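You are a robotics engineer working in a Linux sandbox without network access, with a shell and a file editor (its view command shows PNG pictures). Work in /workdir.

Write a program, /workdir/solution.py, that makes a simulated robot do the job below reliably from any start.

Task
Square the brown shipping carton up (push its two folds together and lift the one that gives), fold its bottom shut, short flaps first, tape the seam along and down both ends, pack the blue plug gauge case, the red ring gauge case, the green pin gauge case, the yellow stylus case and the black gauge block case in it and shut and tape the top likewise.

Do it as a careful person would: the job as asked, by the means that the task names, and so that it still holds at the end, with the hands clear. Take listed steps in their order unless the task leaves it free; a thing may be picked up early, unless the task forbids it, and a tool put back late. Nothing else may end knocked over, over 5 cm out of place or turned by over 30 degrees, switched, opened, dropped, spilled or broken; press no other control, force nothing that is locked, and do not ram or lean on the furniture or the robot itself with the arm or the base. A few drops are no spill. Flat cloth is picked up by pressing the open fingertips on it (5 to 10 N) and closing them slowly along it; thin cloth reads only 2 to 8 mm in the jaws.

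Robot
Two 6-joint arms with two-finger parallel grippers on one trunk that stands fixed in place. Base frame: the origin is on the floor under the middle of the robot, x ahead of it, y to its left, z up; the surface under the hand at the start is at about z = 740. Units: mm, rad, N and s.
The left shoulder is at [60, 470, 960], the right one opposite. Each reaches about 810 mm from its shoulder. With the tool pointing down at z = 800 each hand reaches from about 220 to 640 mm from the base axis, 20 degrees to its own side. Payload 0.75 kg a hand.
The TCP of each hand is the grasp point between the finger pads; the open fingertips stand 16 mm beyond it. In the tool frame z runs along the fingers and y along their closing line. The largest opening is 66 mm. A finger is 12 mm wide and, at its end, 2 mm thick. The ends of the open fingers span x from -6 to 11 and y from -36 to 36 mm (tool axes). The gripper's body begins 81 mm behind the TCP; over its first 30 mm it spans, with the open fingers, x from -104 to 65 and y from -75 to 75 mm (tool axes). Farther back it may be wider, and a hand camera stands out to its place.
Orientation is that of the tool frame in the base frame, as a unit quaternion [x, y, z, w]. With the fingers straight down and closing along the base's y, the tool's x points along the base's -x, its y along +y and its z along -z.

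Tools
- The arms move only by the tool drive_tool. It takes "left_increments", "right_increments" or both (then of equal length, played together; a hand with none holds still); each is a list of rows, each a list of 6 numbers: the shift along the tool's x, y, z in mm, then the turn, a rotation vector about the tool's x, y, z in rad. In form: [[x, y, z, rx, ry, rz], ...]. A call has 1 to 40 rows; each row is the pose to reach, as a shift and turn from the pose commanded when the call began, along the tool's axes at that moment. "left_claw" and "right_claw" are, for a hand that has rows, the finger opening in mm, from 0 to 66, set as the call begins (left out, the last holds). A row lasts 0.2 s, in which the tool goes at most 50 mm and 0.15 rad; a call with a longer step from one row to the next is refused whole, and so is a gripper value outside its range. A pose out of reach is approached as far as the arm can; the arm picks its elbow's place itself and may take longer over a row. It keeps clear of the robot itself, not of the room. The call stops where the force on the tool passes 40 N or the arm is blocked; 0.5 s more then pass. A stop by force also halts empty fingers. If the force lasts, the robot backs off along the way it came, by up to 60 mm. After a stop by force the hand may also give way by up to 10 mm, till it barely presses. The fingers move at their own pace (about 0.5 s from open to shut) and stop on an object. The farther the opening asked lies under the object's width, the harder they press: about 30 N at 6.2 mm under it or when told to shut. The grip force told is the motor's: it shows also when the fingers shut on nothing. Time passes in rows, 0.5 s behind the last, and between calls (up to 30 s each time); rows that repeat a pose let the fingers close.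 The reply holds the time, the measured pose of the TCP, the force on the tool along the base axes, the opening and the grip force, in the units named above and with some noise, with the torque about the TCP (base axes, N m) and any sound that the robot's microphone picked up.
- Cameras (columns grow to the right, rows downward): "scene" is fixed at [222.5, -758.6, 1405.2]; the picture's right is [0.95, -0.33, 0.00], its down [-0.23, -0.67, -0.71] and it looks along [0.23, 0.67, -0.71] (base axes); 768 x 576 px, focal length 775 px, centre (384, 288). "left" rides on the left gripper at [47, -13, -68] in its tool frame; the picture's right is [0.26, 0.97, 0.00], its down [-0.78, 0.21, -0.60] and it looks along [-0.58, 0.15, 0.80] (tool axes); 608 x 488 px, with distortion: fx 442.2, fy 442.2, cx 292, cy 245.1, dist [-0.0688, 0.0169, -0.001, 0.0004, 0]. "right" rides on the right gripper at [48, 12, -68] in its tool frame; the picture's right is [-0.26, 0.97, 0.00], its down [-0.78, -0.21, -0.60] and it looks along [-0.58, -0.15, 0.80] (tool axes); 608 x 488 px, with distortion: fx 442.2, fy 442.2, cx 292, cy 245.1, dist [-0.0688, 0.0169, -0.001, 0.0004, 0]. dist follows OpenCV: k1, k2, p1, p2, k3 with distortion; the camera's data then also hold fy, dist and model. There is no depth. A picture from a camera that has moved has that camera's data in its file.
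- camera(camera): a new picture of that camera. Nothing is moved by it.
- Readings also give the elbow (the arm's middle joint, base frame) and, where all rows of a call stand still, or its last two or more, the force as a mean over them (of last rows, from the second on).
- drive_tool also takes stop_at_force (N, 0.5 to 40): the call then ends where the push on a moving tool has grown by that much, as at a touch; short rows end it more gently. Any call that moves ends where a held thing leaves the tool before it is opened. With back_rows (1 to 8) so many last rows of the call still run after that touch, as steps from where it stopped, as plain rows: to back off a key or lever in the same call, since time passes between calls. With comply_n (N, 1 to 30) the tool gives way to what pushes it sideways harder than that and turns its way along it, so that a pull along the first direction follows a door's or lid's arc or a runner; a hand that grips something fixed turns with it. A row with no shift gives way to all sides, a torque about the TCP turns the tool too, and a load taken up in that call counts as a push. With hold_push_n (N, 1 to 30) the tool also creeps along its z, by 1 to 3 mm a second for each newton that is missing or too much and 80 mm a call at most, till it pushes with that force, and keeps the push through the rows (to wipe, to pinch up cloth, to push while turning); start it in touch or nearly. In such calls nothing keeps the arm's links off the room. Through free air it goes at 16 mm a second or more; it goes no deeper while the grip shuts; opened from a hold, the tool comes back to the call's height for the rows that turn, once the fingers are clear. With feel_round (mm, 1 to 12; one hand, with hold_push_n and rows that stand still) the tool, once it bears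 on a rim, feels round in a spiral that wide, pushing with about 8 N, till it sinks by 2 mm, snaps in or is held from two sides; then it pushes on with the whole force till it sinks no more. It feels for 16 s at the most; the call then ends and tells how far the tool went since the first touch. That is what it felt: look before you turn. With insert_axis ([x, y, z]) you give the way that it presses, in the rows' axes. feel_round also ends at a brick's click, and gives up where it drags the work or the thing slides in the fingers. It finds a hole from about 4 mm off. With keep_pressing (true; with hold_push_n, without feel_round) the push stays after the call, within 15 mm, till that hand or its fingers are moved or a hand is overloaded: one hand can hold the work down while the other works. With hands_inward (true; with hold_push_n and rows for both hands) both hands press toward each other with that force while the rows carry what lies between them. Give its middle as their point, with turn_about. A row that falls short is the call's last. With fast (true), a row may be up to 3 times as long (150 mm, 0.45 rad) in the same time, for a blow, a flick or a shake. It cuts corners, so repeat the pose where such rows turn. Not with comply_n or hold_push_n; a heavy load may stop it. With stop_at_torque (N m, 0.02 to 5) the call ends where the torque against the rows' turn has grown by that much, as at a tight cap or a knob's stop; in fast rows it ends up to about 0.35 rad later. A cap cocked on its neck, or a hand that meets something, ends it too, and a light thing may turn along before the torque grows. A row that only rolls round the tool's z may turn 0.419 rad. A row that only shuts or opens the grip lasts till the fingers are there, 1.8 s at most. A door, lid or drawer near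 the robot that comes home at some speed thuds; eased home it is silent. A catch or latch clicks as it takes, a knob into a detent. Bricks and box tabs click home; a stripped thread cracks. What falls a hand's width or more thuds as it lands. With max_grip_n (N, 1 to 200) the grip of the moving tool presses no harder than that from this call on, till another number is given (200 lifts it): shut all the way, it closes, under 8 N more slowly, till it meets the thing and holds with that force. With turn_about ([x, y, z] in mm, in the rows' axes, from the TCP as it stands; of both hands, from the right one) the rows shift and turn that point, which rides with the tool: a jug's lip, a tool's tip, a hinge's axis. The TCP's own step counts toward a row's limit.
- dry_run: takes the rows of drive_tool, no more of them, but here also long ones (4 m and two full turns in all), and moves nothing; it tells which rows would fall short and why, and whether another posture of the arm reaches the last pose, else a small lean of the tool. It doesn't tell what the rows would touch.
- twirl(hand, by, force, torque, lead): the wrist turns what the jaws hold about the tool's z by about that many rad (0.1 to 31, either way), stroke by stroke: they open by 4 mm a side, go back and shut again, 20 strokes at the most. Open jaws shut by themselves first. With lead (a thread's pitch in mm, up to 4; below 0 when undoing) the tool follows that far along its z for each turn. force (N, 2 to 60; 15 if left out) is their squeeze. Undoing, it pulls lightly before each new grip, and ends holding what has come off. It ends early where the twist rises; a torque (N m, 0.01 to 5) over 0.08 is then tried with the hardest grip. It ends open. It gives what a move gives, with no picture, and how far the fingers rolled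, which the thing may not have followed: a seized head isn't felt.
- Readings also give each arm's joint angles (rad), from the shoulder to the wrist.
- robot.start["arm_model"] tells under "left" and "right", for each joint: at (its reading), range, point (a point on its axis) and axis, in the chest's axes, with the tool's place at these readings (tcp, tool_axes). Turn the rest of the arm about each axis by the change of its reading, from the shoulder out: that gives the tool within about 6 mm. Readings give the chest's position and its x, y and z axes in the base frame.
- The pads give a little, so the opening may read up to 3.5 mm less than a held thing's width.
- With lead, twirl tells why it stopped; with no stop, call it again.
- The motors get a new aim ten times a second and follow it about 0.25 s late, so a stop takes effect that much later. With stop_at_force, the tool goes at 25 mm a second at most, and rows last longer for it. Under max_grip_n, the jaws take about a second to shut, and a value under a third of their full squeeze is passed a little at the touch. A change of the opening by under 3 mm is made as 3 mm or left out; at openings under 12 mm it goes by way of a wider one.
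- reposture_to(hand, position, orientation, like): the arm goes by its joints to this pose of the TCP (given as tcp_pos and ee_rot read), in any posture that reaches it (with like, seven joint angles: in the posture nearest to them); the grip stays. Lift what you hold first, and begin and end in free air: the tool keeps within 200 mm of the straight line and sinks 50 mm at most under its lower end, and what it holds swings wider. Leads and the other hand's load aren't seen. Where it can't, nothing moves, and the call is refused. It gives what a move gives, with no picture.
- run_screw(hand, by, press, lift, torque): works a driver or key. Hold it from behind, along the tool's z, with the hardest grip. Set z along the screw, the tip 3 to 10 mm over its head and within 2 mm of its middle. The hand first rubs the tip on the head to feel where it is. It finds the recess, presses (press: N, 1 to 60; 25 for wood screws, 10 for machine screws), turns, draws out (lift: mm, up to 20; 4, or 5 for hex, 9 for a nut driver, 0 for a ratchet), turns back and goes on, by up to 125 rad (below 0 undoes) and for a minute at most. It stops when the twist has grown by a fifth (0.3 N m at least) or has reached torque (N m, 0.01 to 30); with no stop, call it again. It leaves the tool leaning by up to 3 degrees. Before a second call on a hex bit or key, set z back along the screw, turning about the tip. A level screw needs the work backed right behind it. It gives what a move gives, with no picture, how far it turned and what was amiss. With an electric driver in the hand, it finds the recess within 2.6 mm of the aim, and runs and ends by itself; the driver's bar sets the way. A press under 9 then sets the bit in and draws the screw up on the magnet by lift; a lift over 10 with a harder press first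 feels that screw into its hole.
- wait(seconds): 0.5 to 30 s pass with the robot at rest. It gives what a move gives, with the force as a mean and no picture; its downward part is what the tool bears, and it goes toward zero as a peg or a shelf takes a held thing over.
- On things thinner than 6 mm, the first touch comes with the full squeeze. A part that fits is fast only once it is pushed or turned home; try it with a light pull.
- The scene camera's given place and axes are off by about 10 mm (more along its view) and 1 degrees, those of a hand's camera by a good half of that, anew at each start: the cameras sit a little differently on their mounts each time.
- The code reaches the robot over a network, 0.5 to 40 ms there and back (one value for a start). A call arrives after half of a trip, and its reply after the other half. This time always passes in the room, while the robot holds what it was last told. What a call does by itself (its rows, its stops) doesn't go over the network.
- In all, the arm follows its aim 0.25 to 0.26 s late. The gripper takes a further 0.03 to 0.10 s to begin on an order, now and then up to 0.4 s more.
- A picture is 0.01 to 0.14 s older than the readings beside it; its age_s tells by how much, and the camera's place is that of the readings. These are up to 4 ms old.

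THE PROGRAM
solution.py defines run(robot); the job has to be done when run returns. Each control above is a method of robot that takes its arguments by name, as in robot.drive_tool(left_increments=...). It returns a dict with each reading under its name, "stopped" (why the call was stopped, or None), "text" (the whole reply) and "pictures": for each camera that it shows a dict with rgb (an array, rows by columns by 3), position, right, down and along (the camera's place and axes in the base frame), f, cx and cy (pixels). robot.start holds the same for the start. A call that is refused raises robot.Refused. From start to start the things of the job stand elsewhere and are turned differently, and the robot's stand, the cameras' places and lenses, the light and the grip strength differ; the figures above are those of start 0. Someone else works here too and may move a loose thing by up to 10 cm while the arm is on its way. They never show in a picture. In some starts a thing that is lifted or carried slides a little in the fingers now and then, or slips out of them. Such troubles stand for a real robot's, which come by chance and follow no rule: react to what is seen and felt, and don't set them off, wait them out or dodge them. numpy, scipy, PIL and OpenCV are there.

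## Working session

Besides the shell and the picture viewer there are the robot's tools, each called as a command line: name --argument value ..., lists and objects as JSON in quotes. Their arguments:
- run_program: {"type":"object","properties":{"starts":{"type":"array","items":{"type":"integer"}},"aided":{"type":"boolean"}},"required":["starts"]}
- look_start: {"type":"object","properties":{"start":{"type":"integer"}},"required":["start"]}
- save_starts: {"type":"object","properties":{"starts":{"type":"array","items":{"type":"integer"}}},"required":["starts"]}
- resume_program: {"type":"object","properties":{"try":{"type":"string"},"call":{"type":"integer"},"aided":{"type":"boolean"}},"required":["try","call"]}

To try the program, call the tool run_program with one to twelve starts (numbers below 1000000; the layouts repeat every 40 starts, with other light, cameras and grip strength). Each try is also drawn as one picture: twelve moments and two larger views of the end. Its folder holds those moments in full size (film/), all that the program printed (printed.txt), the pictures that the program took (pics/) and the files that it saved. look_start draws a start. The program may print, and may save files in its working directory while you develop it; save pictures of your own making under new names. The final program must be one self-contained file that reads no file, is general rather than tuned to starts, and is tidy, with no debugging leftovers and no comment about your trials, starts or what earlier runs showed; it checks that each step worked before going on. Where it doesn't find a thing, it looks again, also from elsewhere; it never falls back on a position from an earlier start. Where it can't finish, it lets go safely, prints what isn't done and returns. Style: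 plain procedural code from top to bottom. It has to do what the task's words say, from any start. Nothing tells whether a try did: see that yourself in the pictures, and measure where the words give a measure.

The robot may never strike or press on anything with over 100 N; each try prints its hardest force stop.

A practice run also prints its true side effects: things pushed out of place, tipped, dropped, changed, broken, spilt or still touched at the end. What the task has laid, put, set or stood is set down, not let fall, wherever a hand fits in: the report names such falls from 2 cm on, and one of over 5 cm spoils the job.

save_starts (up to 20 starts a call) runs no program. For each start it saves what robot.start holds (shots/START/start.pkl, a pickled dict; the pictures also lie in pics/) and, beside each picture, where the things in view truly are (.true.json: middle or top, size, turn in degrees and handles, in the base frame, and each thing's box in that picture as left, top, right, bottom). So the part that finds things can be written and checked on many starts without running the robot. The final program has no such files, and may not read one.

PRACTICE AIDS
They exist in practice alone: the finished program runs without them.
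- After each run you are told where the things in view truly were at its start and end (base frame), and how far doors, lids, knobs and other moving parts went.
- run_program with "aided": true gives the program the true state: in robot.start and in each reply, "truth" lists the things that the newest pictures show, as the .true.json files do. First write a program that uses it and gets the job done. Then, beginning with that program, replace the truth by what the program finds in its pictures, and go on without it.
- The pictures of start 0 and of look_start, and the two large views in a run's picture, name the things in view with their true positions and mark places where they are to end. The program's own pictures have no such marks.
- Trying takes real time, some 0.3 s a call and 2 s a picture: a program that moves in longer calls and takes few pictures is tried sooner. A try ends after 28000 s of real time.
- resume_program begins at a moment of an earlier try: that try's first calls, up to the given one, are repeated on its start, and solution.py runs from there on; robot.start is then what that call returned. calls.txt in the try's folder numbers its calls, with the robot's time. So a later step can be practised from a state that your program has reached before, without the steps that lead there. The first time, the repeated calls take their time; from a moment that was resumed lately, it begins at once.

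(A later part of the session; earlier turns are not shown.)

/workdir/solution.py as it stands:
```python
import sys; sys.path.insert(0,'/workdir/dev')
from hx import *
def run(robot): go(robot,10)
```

View /workdir/tmp/a.png

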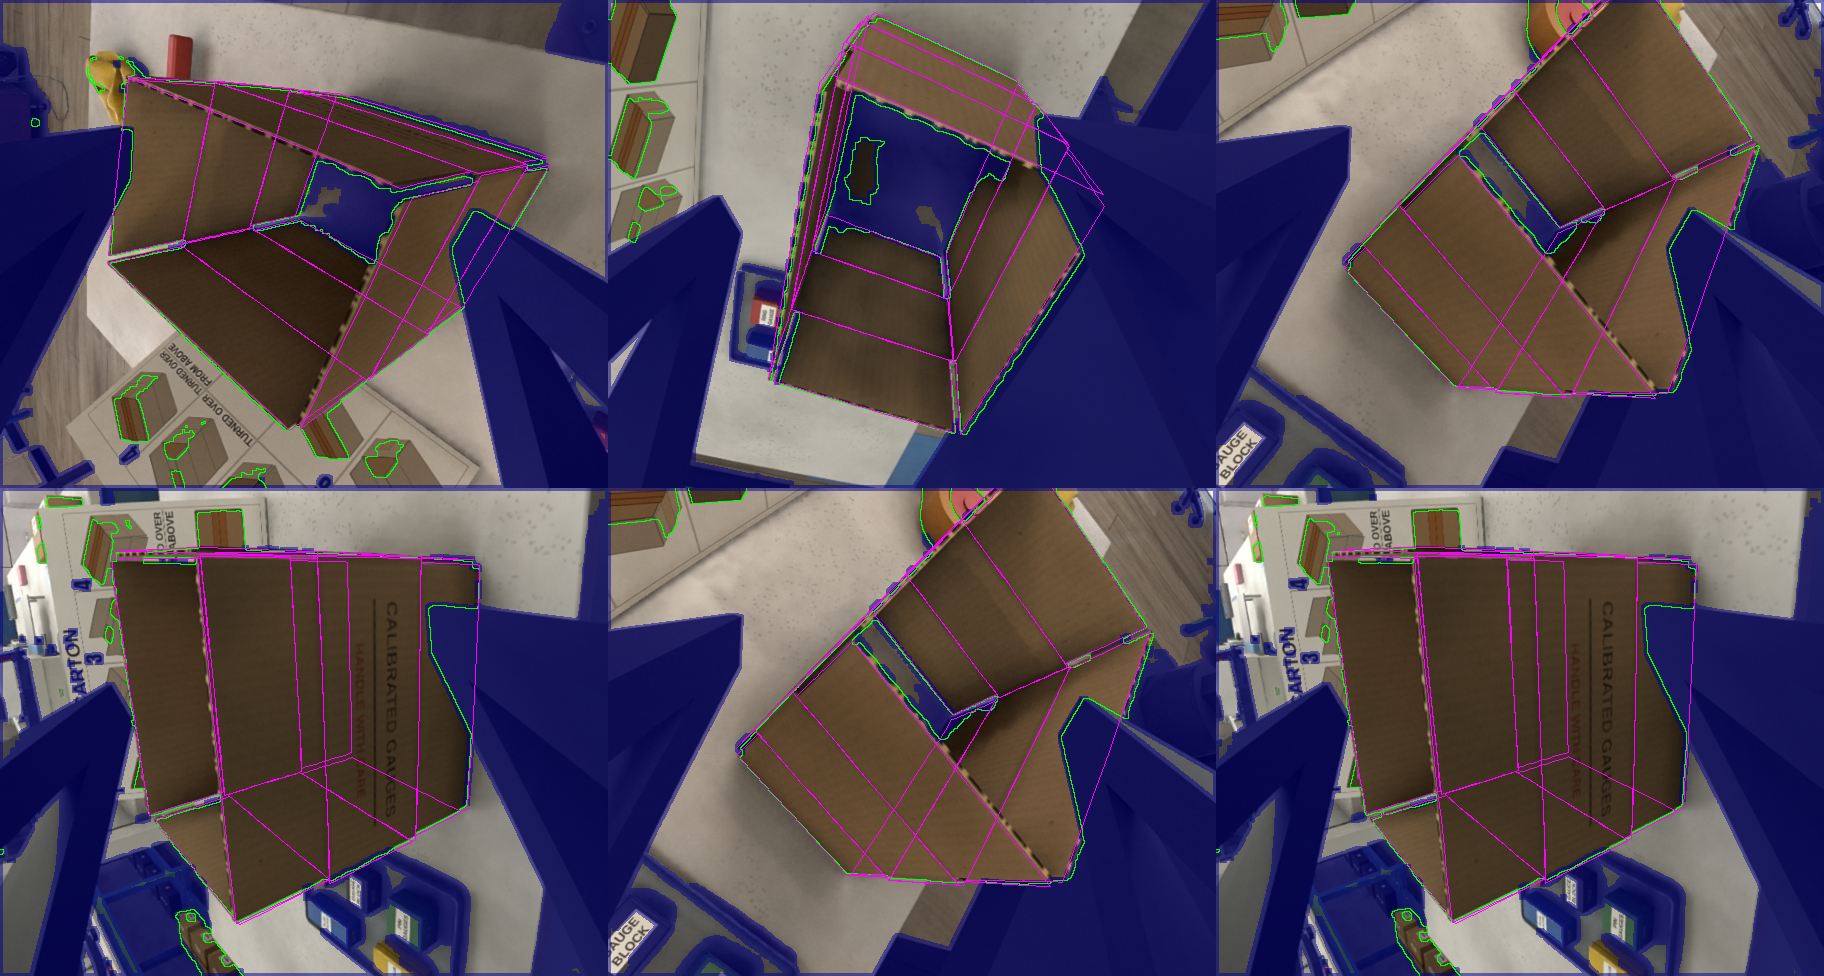

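```bash
cd /workdir; ls; wc -l dev/*.py; cat z.sh t.sh; cat dev/mo.py
```

```text
dev
last.sh
old
pics
pr.sh
runs
shots
solution.py
start0
t.sh
tmp
x.sh
y.sh
z.sh
  108 dev/aid.py
   19 dev/cam.py
    6 dev/head.py
   94 dev/hx.py
  365 dev/job.py
   47 dev/kin.py
  141 dev/lib.py
  314 dev/mo.py
   22 dev/off.py
  303 dev/see.py
  225 dev/ways.py
 1644 total
#!/bin/bash
# z.sh last [run call]  : writes the development solution.py
echo "import sys; sys.path.insert(0,'/workdir/dev')
from hx import *
def run(robot): go(robot,$1${2:+,('$2',$3)})" > /workdir/solution.py
#!/bin/bash
# t.sh run-prefix [grep pattern] [width]
for d in /workdir/runs/$1*; do echo "--- $(basename $d)"; grep -E "${2:-.}" $d/trace.txt | cut -c1-${3:-210}; done
import numpy as np
from scipy.spatial.transform import Rotation

X, Y, Z = np.eye(3)
rad = np.radians
HANDS = ('left', 'right')
SIDE = {'left': -1.0, 'right': 1.0}
SHOULDER = {'left': np.array([60., 470., 960.]), 'right': np.array([60., -470., 960.])}
UPPER, FORE, WRIST = np.hypot(60, 300), 300., 199.8
BEND = np.arctan2(60, 300)
LIMITS = np.array([[-3.0, 3.0], [-1.77, 1.19], [0.3, 3.05], [-3.0, 3.0], [0.2, 2.16], [-3.0, 3.0]])
FLANGE = np.array([[0, 0, 1.], [0, 1, 0], [-1, 0, 0]])
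STIFFNESS = np.array([165., 200., 330., 70., 130., 16.])
SAG = np.array([0, 0.0027, 0.0014, 0.007, 0.004, 0])
FRICTION = np.array([0.003, 0.0072, 0.0075, 0.003, 0.004, 0.003])
GEARING = np.array([0.0003, 0.0015, 0.0002, 0.0005, 0.0005, 0])
HAND_BALLS = [[0, -55, -92, 26], [0, 55, -92, 26], [0, 0, -95, 36], [60, -15, -68, 16], [60, 15, -68, 16], [60, 0, -90, 28],
              [-55, 0, -117, 33], [-88, 0, -117, 33], [0, 0, -145, 42], [0, 0, -200, 48]]
S = {}


class Trouble(Exception):
    pass


def unit(v):
    v = np.asarray(v, float)
    return v / np.linalg.norm(v)


def mat(r):
    return Rotation.from_rotvec(r).as_matrix()


def rot(axis, angle):
    x, y, z = unit(axis)
    K = np.array([[0, -z, y], [z, 0, -x], [-y, x, 0]])
    return np.eye(3) + np.sin(angle) * K + (1 - np.cos(angle)) * K @ K


def rotvec(R):
    return Rotation.from_matrix(R).as_rotvec()


def frame(z, x):
    z = unit(z)
    x = unit(np.asarray(x, float) - np.dot(x, z) * z)
    return np.column_stack([x, np.cross(z, x), z])


def chain(hand, q):
    s, (foot, G) = SIDE[hand], S[hand]['foot']
    A = G @ rot(Z, s * q[0])
    elbow = foot + A @ rot(Y, q[1]) @ [60., 0, 300.]
    B = A @ rot(Y, q[1] + q[2] - np.pi / 2)
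    wrist = elbow + B[:, 0] * FORE
    C = B @ rot(X, s * q[3])
    D = C @ rot(Y, q[4])
    R = D @ rot(X, s * q[5]) @ FLANGE
    points = np.array([foot, foot, elbow, wrist, wrist, wrist])
    axes = np.array([s * G[:, 2], A[:, 1], A[:, 1], s * B[:, 0], C[:, 1], s * D[:, 0]])
    return wrist + R[:, 2] * WRIST, R, points, axes


def fk(hand, q):
    return chain(hand, q)[:2]


def ik(hand, p, R):
    s, (foot, G) = SIDE[hand], S[hand]['foot']
    w = (np.asarray(p) - R[:, 2] * WRIST - foot) @ G
    d = min(np.linalg.norm(w), UPPER + FORE - 0.001)
    q1 = np.arctan2(w[1], w[0])
    q2 = np.arctan2(np.hypot(w[0], w[1]), w[2]) - np.arccos((UPPER**2 + d * d - FORE**2) / (2 * UPPER * d)) - BEND
    q3 = np.pi - np.arccos((UPPER**2 + FORE**2 - d * d) / (2 * UPPER * FORE)) + BEND
    M = (G @ rot(Z, q1) @ rot(Y, q2 + q3 - np.pi / 2)).T @ R @ FLANGE.T
    return np.array([s * q1, q2, q3, s * np.arctan2(M[1, 0], -M[2, 0]), np.arccos(np.clip(M[0, 0], -1, 1)),
                     s * np.arctan2(M[0, 1], M[0, 2])])


def margin(hand, p, R):
    q = ik(hand, p, R) - S[hand]['offset']
    return min((q - LIMITS[:, 0]).min(), (LIMITS[:, 1] - q).min())


def torques(points, axes, at, force):
    return np.sum(np.cross((at - points) / 1000, force) * axes, axis=1)


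def weight_torques(hand, q):
    p, R, points, axes = chain(hand, q)
    g = torques(points, axes, points[3] + 100 * R[:, 2], 9.8 * Z)
    g[:3] += torques(points, axes, (points[2] + points[3]) / 2, 7.8 * Z)[:3]
    g[:2] += torques(points, axes, (points[0] + points[2]) / 2, 9.8 * Z)[:2]
    return g


def call(name, **arguments):
    reply = getattr(S['robot'], name)(**arguments)
    S['now'].update(reply)
    S['heard'] += str(reply.get('heard', ''))
    return reply


def width(hand):
    return S['now'][hand + '_gripper_width']


def reading(hand):
    return np.array(S['now'][hand + '_tcp_pos'], float), Rotation.from_quat(S['now'][hand + '_ee_rot']).as_matrix()


def joints(hand):
    (p, R), (foot, G) = reading(hand), S[hand]['foot']
    return ik(hand, foot + G @ (p - SHOULDER[hand]), G @ R) + S[hand]['offset']


def pose(hand):
    return fk(hand, joints(hand))


def goal(hand):
    return fk(hand, S[hand]['q'])


def restart(hand):
    """Commands the arm to stay where it is, so that its commanded pose is known again."""
    S[hand].update(q=joints(hand), slip=np.zeros(6), trim=np.zeros(6))
    p, R = S[hand]['sent'] = command(hand, S[hand]['q'], np.zeros(3))
    call('reposture_to', hand=hand, position=p.tolist(), orientation=Rotation.from_matrix(R).as_quat().tolist(),
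         like=list(S['now'][hand + '_joint angles']))


def command(hand, q, push):
    """The pose to send so that the soft, rubbing joints come to q while the tool pushes with this force."""
    arm = S[hand]
    arm['slip'] = np.clip(arm['slip'] + (q - arm['q']) / 0.004, -1, 1)
    arm['q'], arm['push'] = q, push
    p, R, points, axes = chain(hand, q)
    load = torques(points, axes, p + R @ arm['tip'], push)
    if arm['load'] is not None:
        load += torques(points, axes, p + R @ arm['load'][1], arm['load'][0] * Z)
    g = weight_torques(hand, q)
    give = load / STIFFNESS + SAG * g + (FRICTION + GEARING * np.abs(g + load)) * arm['slip']
    (p, R), (foot, G) = fk(hand, q - arm['offset'] + give + arm['trim']), arm['foot']
    return SHOULDER[hand] + (p - foot) @ G, G.T @ R


def play(tracks, **options):
    """tracks: for each hand a list of (joint angles, push), one for each row."""
    poses = {h: [S[h]['sent']] for h in tracks}
    for row in zip(*tracks.values()):
        steps = {h: (*poses[h][-1], *command(h, *aim)) for h, aim in zip(tracks, row)}
        n = int(max(max(np.linalg.norm(p1 - p0) / 48, np.linalg.norm(rotvec(R1 @ R0.T)) / 0.145) for p0, R0, p1, R1 in steps.values())) + 1
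        for h, (p0, R0, p1, R1) in steps.items():
            poses[h] += [(p0 + t * (p1 - p0), mat(t * rotvec(R1 @ R0.T)) @ R0) for t in np.arange(1, n + 1) / n]
    for first in range(1, len(poses[h]), 40):
        arguments = dict(options)
        for hand, way in poses.items():
            p0, R0 = way[first - 1]
            arguments[hand + '_increments'] = [np.r_[R0.T @ (p - p0), rotvec(R0.T @ R)].tolist() for p, R in way[first:first + 40]]
            S[hand]['sent'] = way[first:first + 40][-1]
        stopped = call('drive_tool', **arguments)['stopped']
        if stopped:
            for hand in tracks:
                restart(hand)
            raise Trouble(stopped)


def move(left=None, right=None, speed=25., turn=0.1, hold=0, by_joints=False, **options):
    """Takes the hands through lists of (position, axes) or (position, axes, push)."""
    ways = {h: [(*goal(h), S[h]['push'])] + [(np.asarray(w[0], float), w[1], np.asarray(w[2] if len(w) > 2 else (0, 0, 0), float))
                                             for w in way] for h, way in (('left', left), ('right', right)) if way}
    tracks = {h: [] for h in ways}
    for i in range(len(next(iter(ways.values()))) - 1):
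        def between(h, t):
            (p0, R0, f0), (p1, R1, f1) = ways[h][i:i + 2]
            if by_joints:
                return (1 - t) * ik(h, p0, R0) + t * ik(h, p1, R1), f0 + t * (f1 - f0)
            return ik(h, p0 + t * (p1 - p0), mat(t * rotvec(R1 @ R0.T)) @ R0), f0 + t * (f1 - f0)
        need = 0
        for h in ways:
            P = [fk(h, between(h, t)[0]) for t in np.linspace(0, 1, 7)]
            need = max(need, np.linalg.norm(ways[h][i + 1][2] - ways[h][i][2]) / 6,
                       *[6 * max(np.linalg.norm(b[0] - a[0]) / speed, np.linalg.norm(rotvec(b[1] @ a[1].T)) / turn) for a, b in zip(P, P[1:])])
        n = int(need) + 1
        for h in ways:
            tracks[h] += [between(h, (j + 1) / n) for j in range(n)]
    for h, track in tracks.items():
        Q = np.array([S[h]['q']] + [t[0] for t in track]) - S[h]['offset']
        if np.any(Q[1:] < LIMITS[:, 0] - 0.03) or np.any(Q[1:] > LIMITS[:, 1] + 0.02) or np.abs(np.diff(Q, axis=0)).max() > 1:
            raise Trouble(f'the {h} arm cannot go there {Q.min(0).round(2)} {Q.max(0).round(2)}')
        track += [track[-1]] * hold
    play(tracks, **options)


def settle(*hands, within=1.5):
    for _ in range(3):
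        off = [h for h in hands if np.linalg.norm(np.subtract(*[p + R @ S[h]['tip'] for p, R in (pose(h), goal(h))])) > within]
        if not off:
            return
        for h in off:
            miss = S[h]['q'] - joints(h)
            short = miss * S[h]['slip'] > 0
            S[h]['trim'] = S[h]['trim'] + np.clip(miss, -0.02, 0.02) * np.where(short, 1, 0.5)
            S[h]['slip'] = np.where(np.abs(miss) > 0.002, np.sign(miss), S[h]['slip'])
        play({h: [(S[h]['q'], S[h]['push'])] for h in off})


def balls(hand, q, opening):
    """Spheres (x, y, z, radius) that wrap the hand, its load and the forearm."""
    p, R, points, _ = chain(hand, q)
    local = np.array([[2, s * (opening / 2 + out), z, r] for s in (-1, 1) for out, z, r in ((2, 8, 9), (8, -20, 17), (12, -50, 22))]
                     + HAND_BALLS + S[hand]['held'], float)
    forearm = [np.r_[points[3] + t * (points[2] - points[3]), 45] for t in (0.25, 0.5, 0.75, 1)]
    return np.vstack([np.c_[p + local[:, :3] @ R.T, local[:, 3]], forearm])


def distances(points, skip=()):
    """From each point to each of the boxes that wrap the known things."""
    boxes = [box for name, boxes in S['things'].items() if name not in skip for box in boxes]
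    centres, axes, halves = (np.array(column) for column in zip(*boxes))
    d = np.abs(np.einsum('nbi,bij->nbj', points[:, None] - centres, axes)) - halves
    return np.linalg.norm(np.maximum(d, 0), axis=2) + np.minimum(d.max(axis=2), 0)


def gaps(hand, q, opening):
    """From each sphere of an arm to each sphere of the other arm and to each known thing."""
    B, other = balls(hand, q, opening), S['other arm']
    return np.hstack([np.linalg.norm(B[:, None, :3] - other[:, :3], axis=2) - other[:, 3], distances(B[:, :3])]) - B[:, 3:]


def mind_other(hand):
    other = HANDS[hand == 'left']
    S['other arm'] = balls(other, S[other]['q'], width(other))


def room(ways, opening=66, skip=('carton', 'table')):
    """Yields how many mm the arms have to spare along these ways; 0.01 rad to a joint's limit counts as 1 mm."""
    poses = [(hand, *pose[:2]) for hand, way in ways.items() for pose in way]
    for hand, p, R in poses:
        yield 100 * margin(hand, p, R)
    for hand, p, R in poses:
        B = balls(hand, ik(hand, p, R), opening)
        yield (distances(B[:, :3], skip) - B[:, 3:]).min()


def choose(options, rooms, enough=15):
    """Of (cost, option) pairs the option that is best by its least room minus its cost."""
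    best, chosen = -np.inf, None
    for cost, option in sorted(options, key=lambda pair: pair[0]):
        least = enough
        if least - cost <= best:
            break
        for spare in rooms(option):
            least = min(least, spare)
            if least < 0 or least - cost <= best:
                break
        else:
            best, chosen = least - cost, option
    return chosen


def length(a, b):
    """About how many mm an arm sweeps between two postures."""
    return np.abs((b - a) * [450, 450, 350, 120, 220, 90]).sum()


def travel(hand, to, opening=None, **options):
    """Takes one hand to a pose round everything that is known to stand in the way."""
    mind_other(hand)
    if opening is not None:
        options[hand + '_claw'] = opening
    first, last, opening = S[hand]['q'], ik(hand, *to[:2]), max(width(hand), opening or 0)
    need = np.minimum(np.minimum(gaps(hand, first, opening), gaps(hand, last, opening)) - 4, 25)

    def free(a, b):
        steps = np.linspace(0, 1, int(length(a, b) / 30) + 3)[1:]
        return all((gaps(hand, a + t * (b - a), opening) >= need).all() for t in steps[np.argsort(np.abs(steps - 0.5))])

    rng = np.random.default_rng(0)
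    nodes, ways = [first], [[]]
    ends, backs = [last], [[last]]
    way = [last] if free(first, last) else None
    for spread in np.repeat([0.15, 0.3, 0.5, 0.8], 4):
        if way:
            break
        tries = first + rng.uniform(-0.1, 1.1, (25, 1)) * (last - first) + rng.normal(size=(25, 6)) * spread - [0, spread / 2, 0, 0, 0, 0]
        for q in sorted(np.clip(tries, LIMITS[:, 0] + 0.05, LIMITS[:, 1] - 0.05), key=lambda q: length(first, q) + length(q, last)):
            if (gaps(hand, q, opening) < need).any():
                continue
            i, j = (next((k for k in np.argsort([length(n, q) for n in tree])[:3] if free(tree[k], q)), None) for tree in (nodes, ends))
            if i is not None and j is not None:
                way = ways[i] + [q] + backs[j]
                break
            if i is not None:
                nodes.append(q), ways.append(ways[i] + [q])
            if j is not None:
                ends.append(q), backs.append([q] + backs[j])
    if not way:
        raise Trouble(f'no free way for the {hand} arm')
    move(**{hand: [fk(hand, q) for q in way]}, by_joints=True, **{'speed': 40, 'turn': 0.14, **options})


def trust(hand, errors):
    """Takes on the errors of the joint readings (6), of the camera's mount (3 + 3) and of the arm's foot (3 + 2)."""
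    S[hand].update(offset=errors[:6], mount=(errors[6:9], mat(errors[9:12])), foot=(SHOULDER[hand] + errors[12:15], mat([*errors[15:], 0])))


def begin(robot):
    S.update(robot=robot, now=dict(robot.start), things={}, heard='')
    for hand in HANDS:
        S[hand] = dict(tip=np.array([2., 0, 16]), load=None, held=[])
        trust(hand, np.zeros(17))
```

```bash
cd /workdir; cat dev/job.py
```

```text
from ways import *

SURVEY = dict(
    left=[[0.35, 0.69, 0.98, 0.8, 1.66, 0.04], [1.1, 0.25, 1.19, -0.12, 2.04, 0.49], [1.44, 0.6, 0.72, -0.91, 1.5, -2.25],
          [1.33, -0.04, 1.96, -1.12, 0.54, -1.79], [1.17, -0.68, 2.44, -0.67, 1.08, -1.02], [0.17, 0.15, 1.26, 0.65, 2.0, 0.51],
          [0.15, 0.2, 1.23, 0.78, 1.63, 1.15], [0.31, 0.08, 1.61, 0.51, 1.16, 2.48], [-0.45, -0.98, 2.71, 1.25, 1.34, 1.1]],
    right=[[0.4, 0.09, 1.61, 0.08, 1.06, -2.13], [0.79, -0.21, 1.59, -0.27, 1.96, -0.93], [1.53, 0.69, 1.09, -1.16, 1.61, -1.51],
           [1.3, -0.43, 2.8, -2.13, 0.66, -0.73], [0.94, -0.94, 2.33, -0.4, 1.19, 2.71], [0.35, -0.01, 1.38, 0.59, 1.97, 0.4],
           [0.71, 0.58, 0.98, 0.09, 1.72, 2.26], [-0.3, -0.32, 1.77, 0.38, 1.8, 0.53], [-0.79, -0.08, 1.55, 0.67, 1.77, 1.46],
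           [-0.82, 0.1, 1.58, 0.51, 1.96, -0.17], [-1.23, -0.39, 2.79, 0.98, 1.58, 0.4]])


def check(fine, complaint):
    if not fine:
        raise Trouble(complaint)


def park(*hands):
    for hand in hands:
        travel(hand, fk(hand, SURVEY[hand][-1]))


def approach(ways, opening, **options):
    """Takes each hand to the first pose of its way, then all of them together along the rest."""
    for hand, way in ways.items():
        travel(hand, way[0], opening)
    move(**{hand: way[1:] for hand, way in ways.items()}, **options)


def viewpoint(hand, target, distance, height, others):
    """A free pose nearby from which a hand's camera sees a place from about this height (degrees), and not from the side of the others."""
    mind_other(hand)
    place, axes = S[hand]['lens']
    options = []
    for around in range(0, 360, 24):
        for up in (height - 12, height, height + 12):
            back = rot(Z, rad(around)) @ [cos(up), 0, sin(up)]
            alike = sum(max(back @ unit(eye - target) - 0.6, 0) for eye in others)
            for roll in range(0, 360, 40):
                R = frame(-back, np.cross(back, Z)) @ rot(Z, rad(roll)) @ rot([-1, -0.5, 0], 0.11) @ axes.T
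                pose = target + distance * back - R @ place, R
                options.append((length(S[hand]['q'], ik(hand, *pose)) / 60 + abs(up - height) / 4 + 60 * alike, pose))
    pose = choose(options, lambda pose: (100 * margin(hand, *pose), gaps(hand, ik(hand, *pose), 66).min() - 20), 20)
    check(pose, f'the {hand} hand finds no place to look from')
    return pose


def look(hands, target, distance, height, views=()):
    """Adds to these views a new one by each of these hands."""
    eyes = [v['eye'] for v in views]
    for hand in hands:
        p, R = viewpoint(hand, target, distance, height, eyes)
        travel(hand, (p, R), 66, hold=1)
        eyes.append(p + R @ S[hand]['lens'][0])
    return list(views) + [snap(hand) for hand in hands]


def locate(*rests, hands=HANDS):
    """Looks where the carton is and how its walls and flaps stand; rests are the ways it may be resting, the likeliest first."""
    known, views, rests = S['carton'], [], rests or [S['rests on']]
    middle = np.r_[known[:2], TABLE + 20 + 60 * np.sin(known[3]) + 50 * (rests[0] == 'flaps')]
    spread = np.r_[40, 40, 0.25, 0.45 * (rests[0] == 'side') + 0.05, [0.08] * 4]
    for _ in range(3):
        views = look(hands, middle, 400, 50, views)
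        fits = []
        for shift in [0 * X] + [rot(Z, a) @ X * 75 for a in range(6)]:
            for S['rests on'] in rests:
                fits.append((*fit(views, 'brown', carton_shape, np.r_[known[:2] + shift[:2], known[2:4], S['flaps'][S['rests on'] == 'bottom']], spread)[::-1], S['rests on']))
            agrees, x, S['rests on'] = max(fits, key=lambda f: f[0])
            dbg_carton(x, agrees)
            if agrees > 0.75:
                note_carton(x)
                return x
    raise Trouble('the carton is not to be seen')


def locate_gun():
    views, centre = [], S['gun place'][:2] - 50 * sides(S['gun place'])[0][:2]
    for distance in (330, 420, 420):
        views = look(['right'], np.r_[centre, TABLE + 40], distance, 70, views)
        x = find(views, 'red', gun_shape, TABLE + 50, centre - 300, centre + 300, range(-180, 180, 6))
        dbg('gun', x if x is None else np.r_[x[:2] - (rot(Z, x[2]) @ [35, 9, 0])[:2], np.degrees(x[2])], np.array(S['dbg']) * 100, truly('red tape'))
        if x is not None:
            note_gun(x)
            return x
    raise Trouble('the tape gun is not to be seen')


def survey():
    """look over the table"""
    S['things'] = dict(table=[(np.array([500, 0, TABLE]), np.eye(3), np.array([900, 1500, 100]))],
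                       leaflet=[(np.array([608, -170, 884]), rot(Y, rad(37)), np.array([5, 600, 180]))])
    park(*HANDS)
    views = []
    for hand in HANDS:
        for q in SURVEY[hand]:
            travel(hand, fk(hand, q), 66, hold=1)
            views.append(snap(hand))
        learn_camera(hand, views)
    calibrate(views)
    for hand in HANDS:
        restart(hand)
    points = grid((60, -500), (600, 160), 3, TABLE)
    S['edge'] = np.median(points[np.argmax(overview(views, 'white', points) > 0.6, axis=0), 0, 0])
    S['rests on'] = 'side'
    flat = find(views, 'brown', flat_shape, TABLE + 8, (0, -700), (800, 300), range(-60, 61, 5))
    dbg('edge', S['edge'], 'flat', flat, np.array(S['dbg']) * 100)
    check(flat is not None, 'the flat carton is not to be seen')
    gun = find(views, 'red', gun_shape, TABLE + 50, (0, -900), (800, flat[1]), range(-180, 180, 6))
    dbg('gun', gun, np.array(S['dbg']) * 100)
    check(gun is not None, 'the tape gun is not to be seen')
    points = grid((S['edge'], flat[1]), (800, 500), 3, TABLE + 12)
    S['tray'] = search(overview(views, 'grey', points), points, tray_shape, rad(range(-90, 90, 3)))[0]
    S.update({'gun home': gun, 'gun': (26, 253, 0), 'cases': {}, 'flaps': np.zeros((2, 4)).tolist()})
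    for colour in CASES:
        x = find(views, colour, case_shape(colour), TABLE + 4 + CASES[colour][2], S['tray'] - 260, S['tray'] + 260)
        dbg(colour, x, np.array(S['dbg']) * 100, truly(colour))
        check(x is not None, f'the {colour} case is not to be seen')
        note_case(colour, x, TABLE + 4)
    note_room(min(S['edge'] + 360, flat[0] - 80 * np.sin(flat[2]) + 165), gun[1] - 150)
    note_carton(np.r_[flat, rad(2), np.zeros(4)])
    note_gun(gun)
    note_tray(S['tray'])


def slide(strokes, thing):
    """Presses the shut fingertips down on a thing and draws it along; strokes tells for each hand from where to where."""
    ways = {}
    for hand, (place, to) in strokes.items():
        inward = (SHOULDER[hand] - place) * [1, 1, 0]
        options = [(tilt / 3 + abs(turn) / 90, sliding(place, to, lean(inward, tilt, rot(Z, rad(turn)) @ inward)))
                   for tilt in (0, 7, 14, 22, 30) for turn in (-90, 90, 0, -45, 45, -135, 135) if tilt < 15 or abs(turn) == 90]
        ways[hand] = choose(options, lambda way: room({hand: way}, 0, ('table', 'carton', thing)))
        check(ways[hand], f'the {hand} hand has no room to slide the {thing}')
    approach({hand: way[:2] for hand, way in ways.items()}, 0, speed=15)
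    for part, speed in ((slice(2, 3), 5), (slice(3, 4), 8), (slice(4, 6), 15)):
        move(**{hand: way[part] for hand, way in ways.items()}, speed=speed, hold=1)


def slide_gun(aside):
    """slide the tape gun"""
    for _ in range(4):
        x = locate_gun()
        now, wanted = (np.r_[g[:2], TABLE + 56] - 25 * sides(g)[0] for g in (x, S['gun home'] - aside * Y))
        if np.linalg.norm(wanted - now) < 14:
            return
        slide(dict(right=(now, wanted)), 'gun')
        note_gun(x + wanted - now)
    raise Trouble('the tape gun does not slide')


def lay_out():
    """Slides the flat carton to where both hands have room at its folds. Returns its figures and the lean of the left hand."""
    for _ in range(5):
        x = locate('side')
        options = [(np.hypot(dx, dy) / 40 + 6 * bool(dx or dy or turn) + back / 8 + turn / 4, (x + np.r_[dx, dy, rad(turn), np.zeros(5)], back))
                   for dx in range(-150, 61, 15) for dy in range(-80, 61, 10) for turn in (0, 12, 24) for back in (0, 8, 16)]
        plan = choose(options, lambda option: flat_rooms(x, *option), 10)
        check(plan, 'there is no room to square the carton')
        to = plan[0]
        dbg('plan', ints(to[:2] - x[:2]), np.degrees(to[2] - x[2]), plan[1], round(min(flat_rooms(x, *plan))))
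        if np.all(to == x):
            return plan
        spots = dict(right=[0, 0, 0]) if to[2] == x[2] else dict(left=[-100, 165, 0], right=[40, -120, 0])
        slide({hand: [np.r_[y[:2], TABLE + 9] + rot(Z, y[2]) @ spot for y in (x, to)] for hand, spot in spots.items()}, 'carton')
        note_carton(to)
    raise Trouble('the carton does not slide')


def square():
    """square the carton up"""
    x, back = lay_out()
    first, u = max(np.degrees(x[3]), 2), sides(x)[1]
    above, down = (squaring(x, back, [first], 10, up) for up in (45, 0))
    for hand, opening in zip(HANDS, (0, 66)):
        travel(hand, above[hand][0], opening)
    move(**down, speed=10, hold=1)
    move(**squaring(x, back, [first]), speed=4, hold=2)
    for a, b in ((first, 15), (15, 45), (45, 65), (65, 76)):
        move(**squaring(x, back, np.linspace(a, b, 6)), speed=7)
    p, R = goal('left')
    move(left=[(p + 12 * u + 3 * Z, R), (p + 25 * u + 50 * Z, R), (p + 110 * u + 200 * Z, R)], speed=12)
    move(right=squaring(x, back, range(78, 139, 6))['right'], speed=10)
    call('wait', seconds=25)
    move(right=squaring(x, back, range(135, 74, -10), off=0.1)['right'], speed=12)
    p, R = goal('right')
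    move(right=[(p - 20 * u + 60 * Z, R)])
    note_carton(np.r_[x[:2] + 80 * cos(first) * u[:2], x[2], np.pi / 2, x[4:]])
    check(abs(np.degrees(locate()[3]) - 90) < 9, 'the carton is not square')


def best_place(rooms, *arguments):
    """The place and turn for the carton, near the middle between the arms, that leaves most room."""
    options = [(np.hypot(dx, dy) / 30 + abs(turn) / 4, np.array([385 + dx, dy - 165, rad(turn)]))
               for dx in range(-45, 76, 15) for dy in range(-75, 76, 15) for turn in (-8, 0, 8)]
    place = choose(options, lambda x: rooms(x, *arguments), 12)
    check(place is not None, 'there is no room for the carton')
    dbg('place', np.r_[place[:2], np.degrees(place[2])], min(rooms(place, *arguments)))
    return place


def stand_up():
    """stand the carton up"""
    x, to = S['carton'], best_place(closing_rooms, HEIGHTS['flaps'])
    approach(dict(right=tipping(x, to, [0], 80)['right'] + tipping(x, to, [0])['right']), 60, speed=15)
    move(right=[goal('right')], right_claw=0, hold=4)
    move(**tipping(x, to, range(5, 91, 5)), speed=10, turn=0.07)
    move(right=[goal('right')], right_claw=30, hold=3)
    move(**tipping(x, to, [90], 80))
    S['rests on'] = 'flaps'
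    note_carton(np.r_[to, np.pi / 2, np.zeros(4)])
    locate('flaps', 'side')
    check(S['rests on'] == 'flaps', 'the carton does not stand')


def miss(hand):
    """How far a hand's tip is from where it is meant to be."""
    (p, R), (g, G) = pose(hand), goal(hand)
    return p - g + (R - G) @ S[hand]['tip']


def fold_short():
    """fold the short flaps in"""
    x, height = S['carton'], HEIGHTS[S['rests on']]
    ways = short_folding(x, height, [-5, 0], off=22)
    approach(ways, 66)
    move(**short_folding(x, height, [*range(0, 150, 12), 153]), speed=10)
    check(all(np.linalg.norm(miss(hand)) < 15 for hand in HANDS), 'a short flap does not go down')
    call('wait', seconds=22)
    move(**short_folding(x, height, [130, 110, 85, 60]), speed=12)
    move(**short_folding(x, height, [15], radius=115))
    note_carton(np.r_[x[:5], np.pi / 2, x[6], np.pi / 2])


def fold_long():
    """fold the long flaps in"""
    x, height = locate(), HEIGHTS[S['rests on']]
    first = min(np.degrees(x[[4, 6]].min()), 0)
    approach(long_folding(x, height, [first - 5, first], off=22), 0)
    move(**long_folding(x, height, np.linspace(first, 94, 12)), speed=10, hold=1)
    check(all(miss(hand)[2] < 10 for hand in HANDS), 'a long flap does not go down')
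    call('wait', seconds=20)
    move(**long_folding(x, height, [80, 60, 40]), speed=10)
    move(**long_folding(x, height, [20], radius=110, off=20))
    note_carton(np.r_[x[:4], rad([54, 90, 54, 90])])


def carry_gun(swing, length, side):
    S['gun'], axes = (swing, length, side), held_axes(swing, 0)
    S['right'].update(tip=PIVOT + axes @ [length, -33, side], load=(4, PIVOT + axes @ [112, 12, 0]),
                      held=[[*(PIVOT + axes @ [along, left, 0]), r] for along, left, r in ((60, 0, 25), (147, 26, 62), (225, -20, 45))])


def beside(turn=0, slant=5):
    """The pose in which the gun waits to the right of the carton."""
    x = S['carton']
    return gun_pose(np.r_[x[:2], TABLE + 170] - 270 * sides(x)[1], rot(Z, rad(turn)) @ -Y, slant, 0)


def measure_gun():
    """Looks with the left hand at how the gun hangs in the right."""
    p, R, _ = beside(45)
    travel('left', viewpoint('left', p + R @ PIVOT - 110 * Z, 380, 20, [p + 300 * X, p - 300 * X]), 66)
    views = []
    for turn in (15, 75):
        move(right=[beside(turn)], speed=15, turn=0.07, hold=2)
        view, (p, R) = snap('left'), pose('right')
        views.append(dict(view, eye=(view['eye'] - p) @ R, axes=R.T @ view['axes']))
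    x, agrees = max((fit(views, 'red', held_shape, np.array([swing, 253, 0, 0.]), np.array([10, 10, 3, 5])) for swing in (10, 26, 42)), key=lambda f: f[1])
    dbg('held', x, agrees, true_gun())
    check(agrees > 0.5, 'the tape gun is not to be seen in the hand')
    return x[:3]


def take_gun():
    """take up the tape gun"""
    x = locate_gun()
    above, grip, *lifts = gun_lifting(x, [60, 0, 60, 120, 180, 290])['right']
    travel('right', above, 66, hold=1)
    seen, agrees = fit([snap('right')], 'red', gun_shape, x, np.array([15, 15, 0.15]))
    dbg('again', seen - x, agrees)
    check(agrees > 0.5 and np.linalg.norm(seen - x) < 8, 'the tape gun has been moved')
    move(right=[(grip[0] + 25 * Z, grip[1]), grip], speed=10, right_claw=54)
    settle('right')
    move(right=[grip], right_claw=0, hold=4)
    check(17 < width('right') < 28, 'the handle is not between the fingers')
    del S['things']['gun']
    S['right']['load'] = (2, np.zeros(3))
    move(right=lifts, speed=8)
    tilt = 46
    for _ in range(4):
        carry_gun(tilt, 253, 0)
        move(right=[beside()], speed=15, turn=0.05, hold=2)
        carry_gun(26, 253, 0)
        carry_gun(*measure_gun())
        if 21 < S['gun'][0] < 32:
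            return
        tilt = tilt + 26 - S['gun'][0] if S['gun'][0] < 26 else 6
    raise Trouble('the tape gun does not hang right')


def tape(whole):
    """tape the seam"""
    x, height = locate(hands=['left']), HEIGHTS[S['rests on']]
    approach(holding(x, height, whole, [30, 12, 0] if whole else [70, 40, 0]), 0 if whole else 66, speed=8, hold=2)
    check(miss('left')[2] < 10, 'the flaps do not shut')
    start, seam, end, cut, away = taping(x, height, whole)
    S['heard'] = ''
    move(right=away['right'][-1:] + start['right'], speed=15, turn=0.05)
    move(**seam, speed=6, turn=0.05)
    move(**end, speed=5, turn=0.05)
    move(**cut, speed=15, turn=0.05)
    dbg(S['heard'])
    move(right=away['right'] + [beside()], speed=15, turn=0.05)
    move(**holding(x, height, whole, [50]), speed=10)
    note_carton(np.r_[x[:4], rad([90] * 4)])
    check('snap' in S['heard'], 'the tape is not cut')


def lay_gun():
    """put the tape gun down"""
    x = S['gun home'] - 45 * Y
    way = gun_laying(x)['right']
    move(right=way[:2], speed=15, turn=0.05)
    S['right'].update(tip=np.array([2., 0, 16]), load=(2, PIVOT), held=[])
    move(right=way[2:], speed=10, turn=0.06)
    S['right']['load'] = None
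    move(right=way[-1:], right_claw=50, hold=3)
    move(right=[(way[-1][0] + 90 * Z, way[-1][1])])
    note_gun(x)
    locate_gun()


def quarter_turn(x, to, second):
    approach(rolling(x, to, second, [0, 0], off=14), 40)
    move(**rolling(x, to, second, [0], off=2), speed=6)
    move(**rolling(x, to, second, [0], squeeze=8), speed=6, hold=2)
    move(**rolling(x, to, second, range(0, 91, 15), 10, 8), speed=15)
    move(**rolling(x, to, second, [90], -1, 8), speed=6)
    move(**rolling(x, to, second, [90], off=14), speed=8)


def turn_over():
    """turn the carton over"""
    x = locate('flaps', 'side', 'bottom')
    if S['rests on'] == 'flaps':
        to = best_place(lying_rooms)
        quarter_turn(x, to, False)
        S['rests on'] = 'side'
        note_carton(np.r_[to[:2] - 39.4 * sides(to)[0][:2], to[2], x[3:]])
        x = locate('side', 'flaps')
    if S['rests on'] == 'side':
        to = best_place(closing_rooms, HEIGHTS['bottom'])
        quarter_turn(x + np.r_[39.4 * sides(x)[0], np.zeros(5)], to, True)
        S['rests on'] = 'bottom'
        note_carton(np.r_[to, x[3], np.zeros(4)])
        locate('bottom', 'side')
    check(S['rests on'] == 'bottom', 'the carton does not stand on its bottom')


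def attempt(step, *arguments):
    return step(*arguments)


STEPS = [(survey,), (slide_gun, 45), (square,), (stand_up,), (fold_short,), (fold_long,), (take_gun,), (tape, False), (tape, True), (lay_gun,), (turn_over,)]
```

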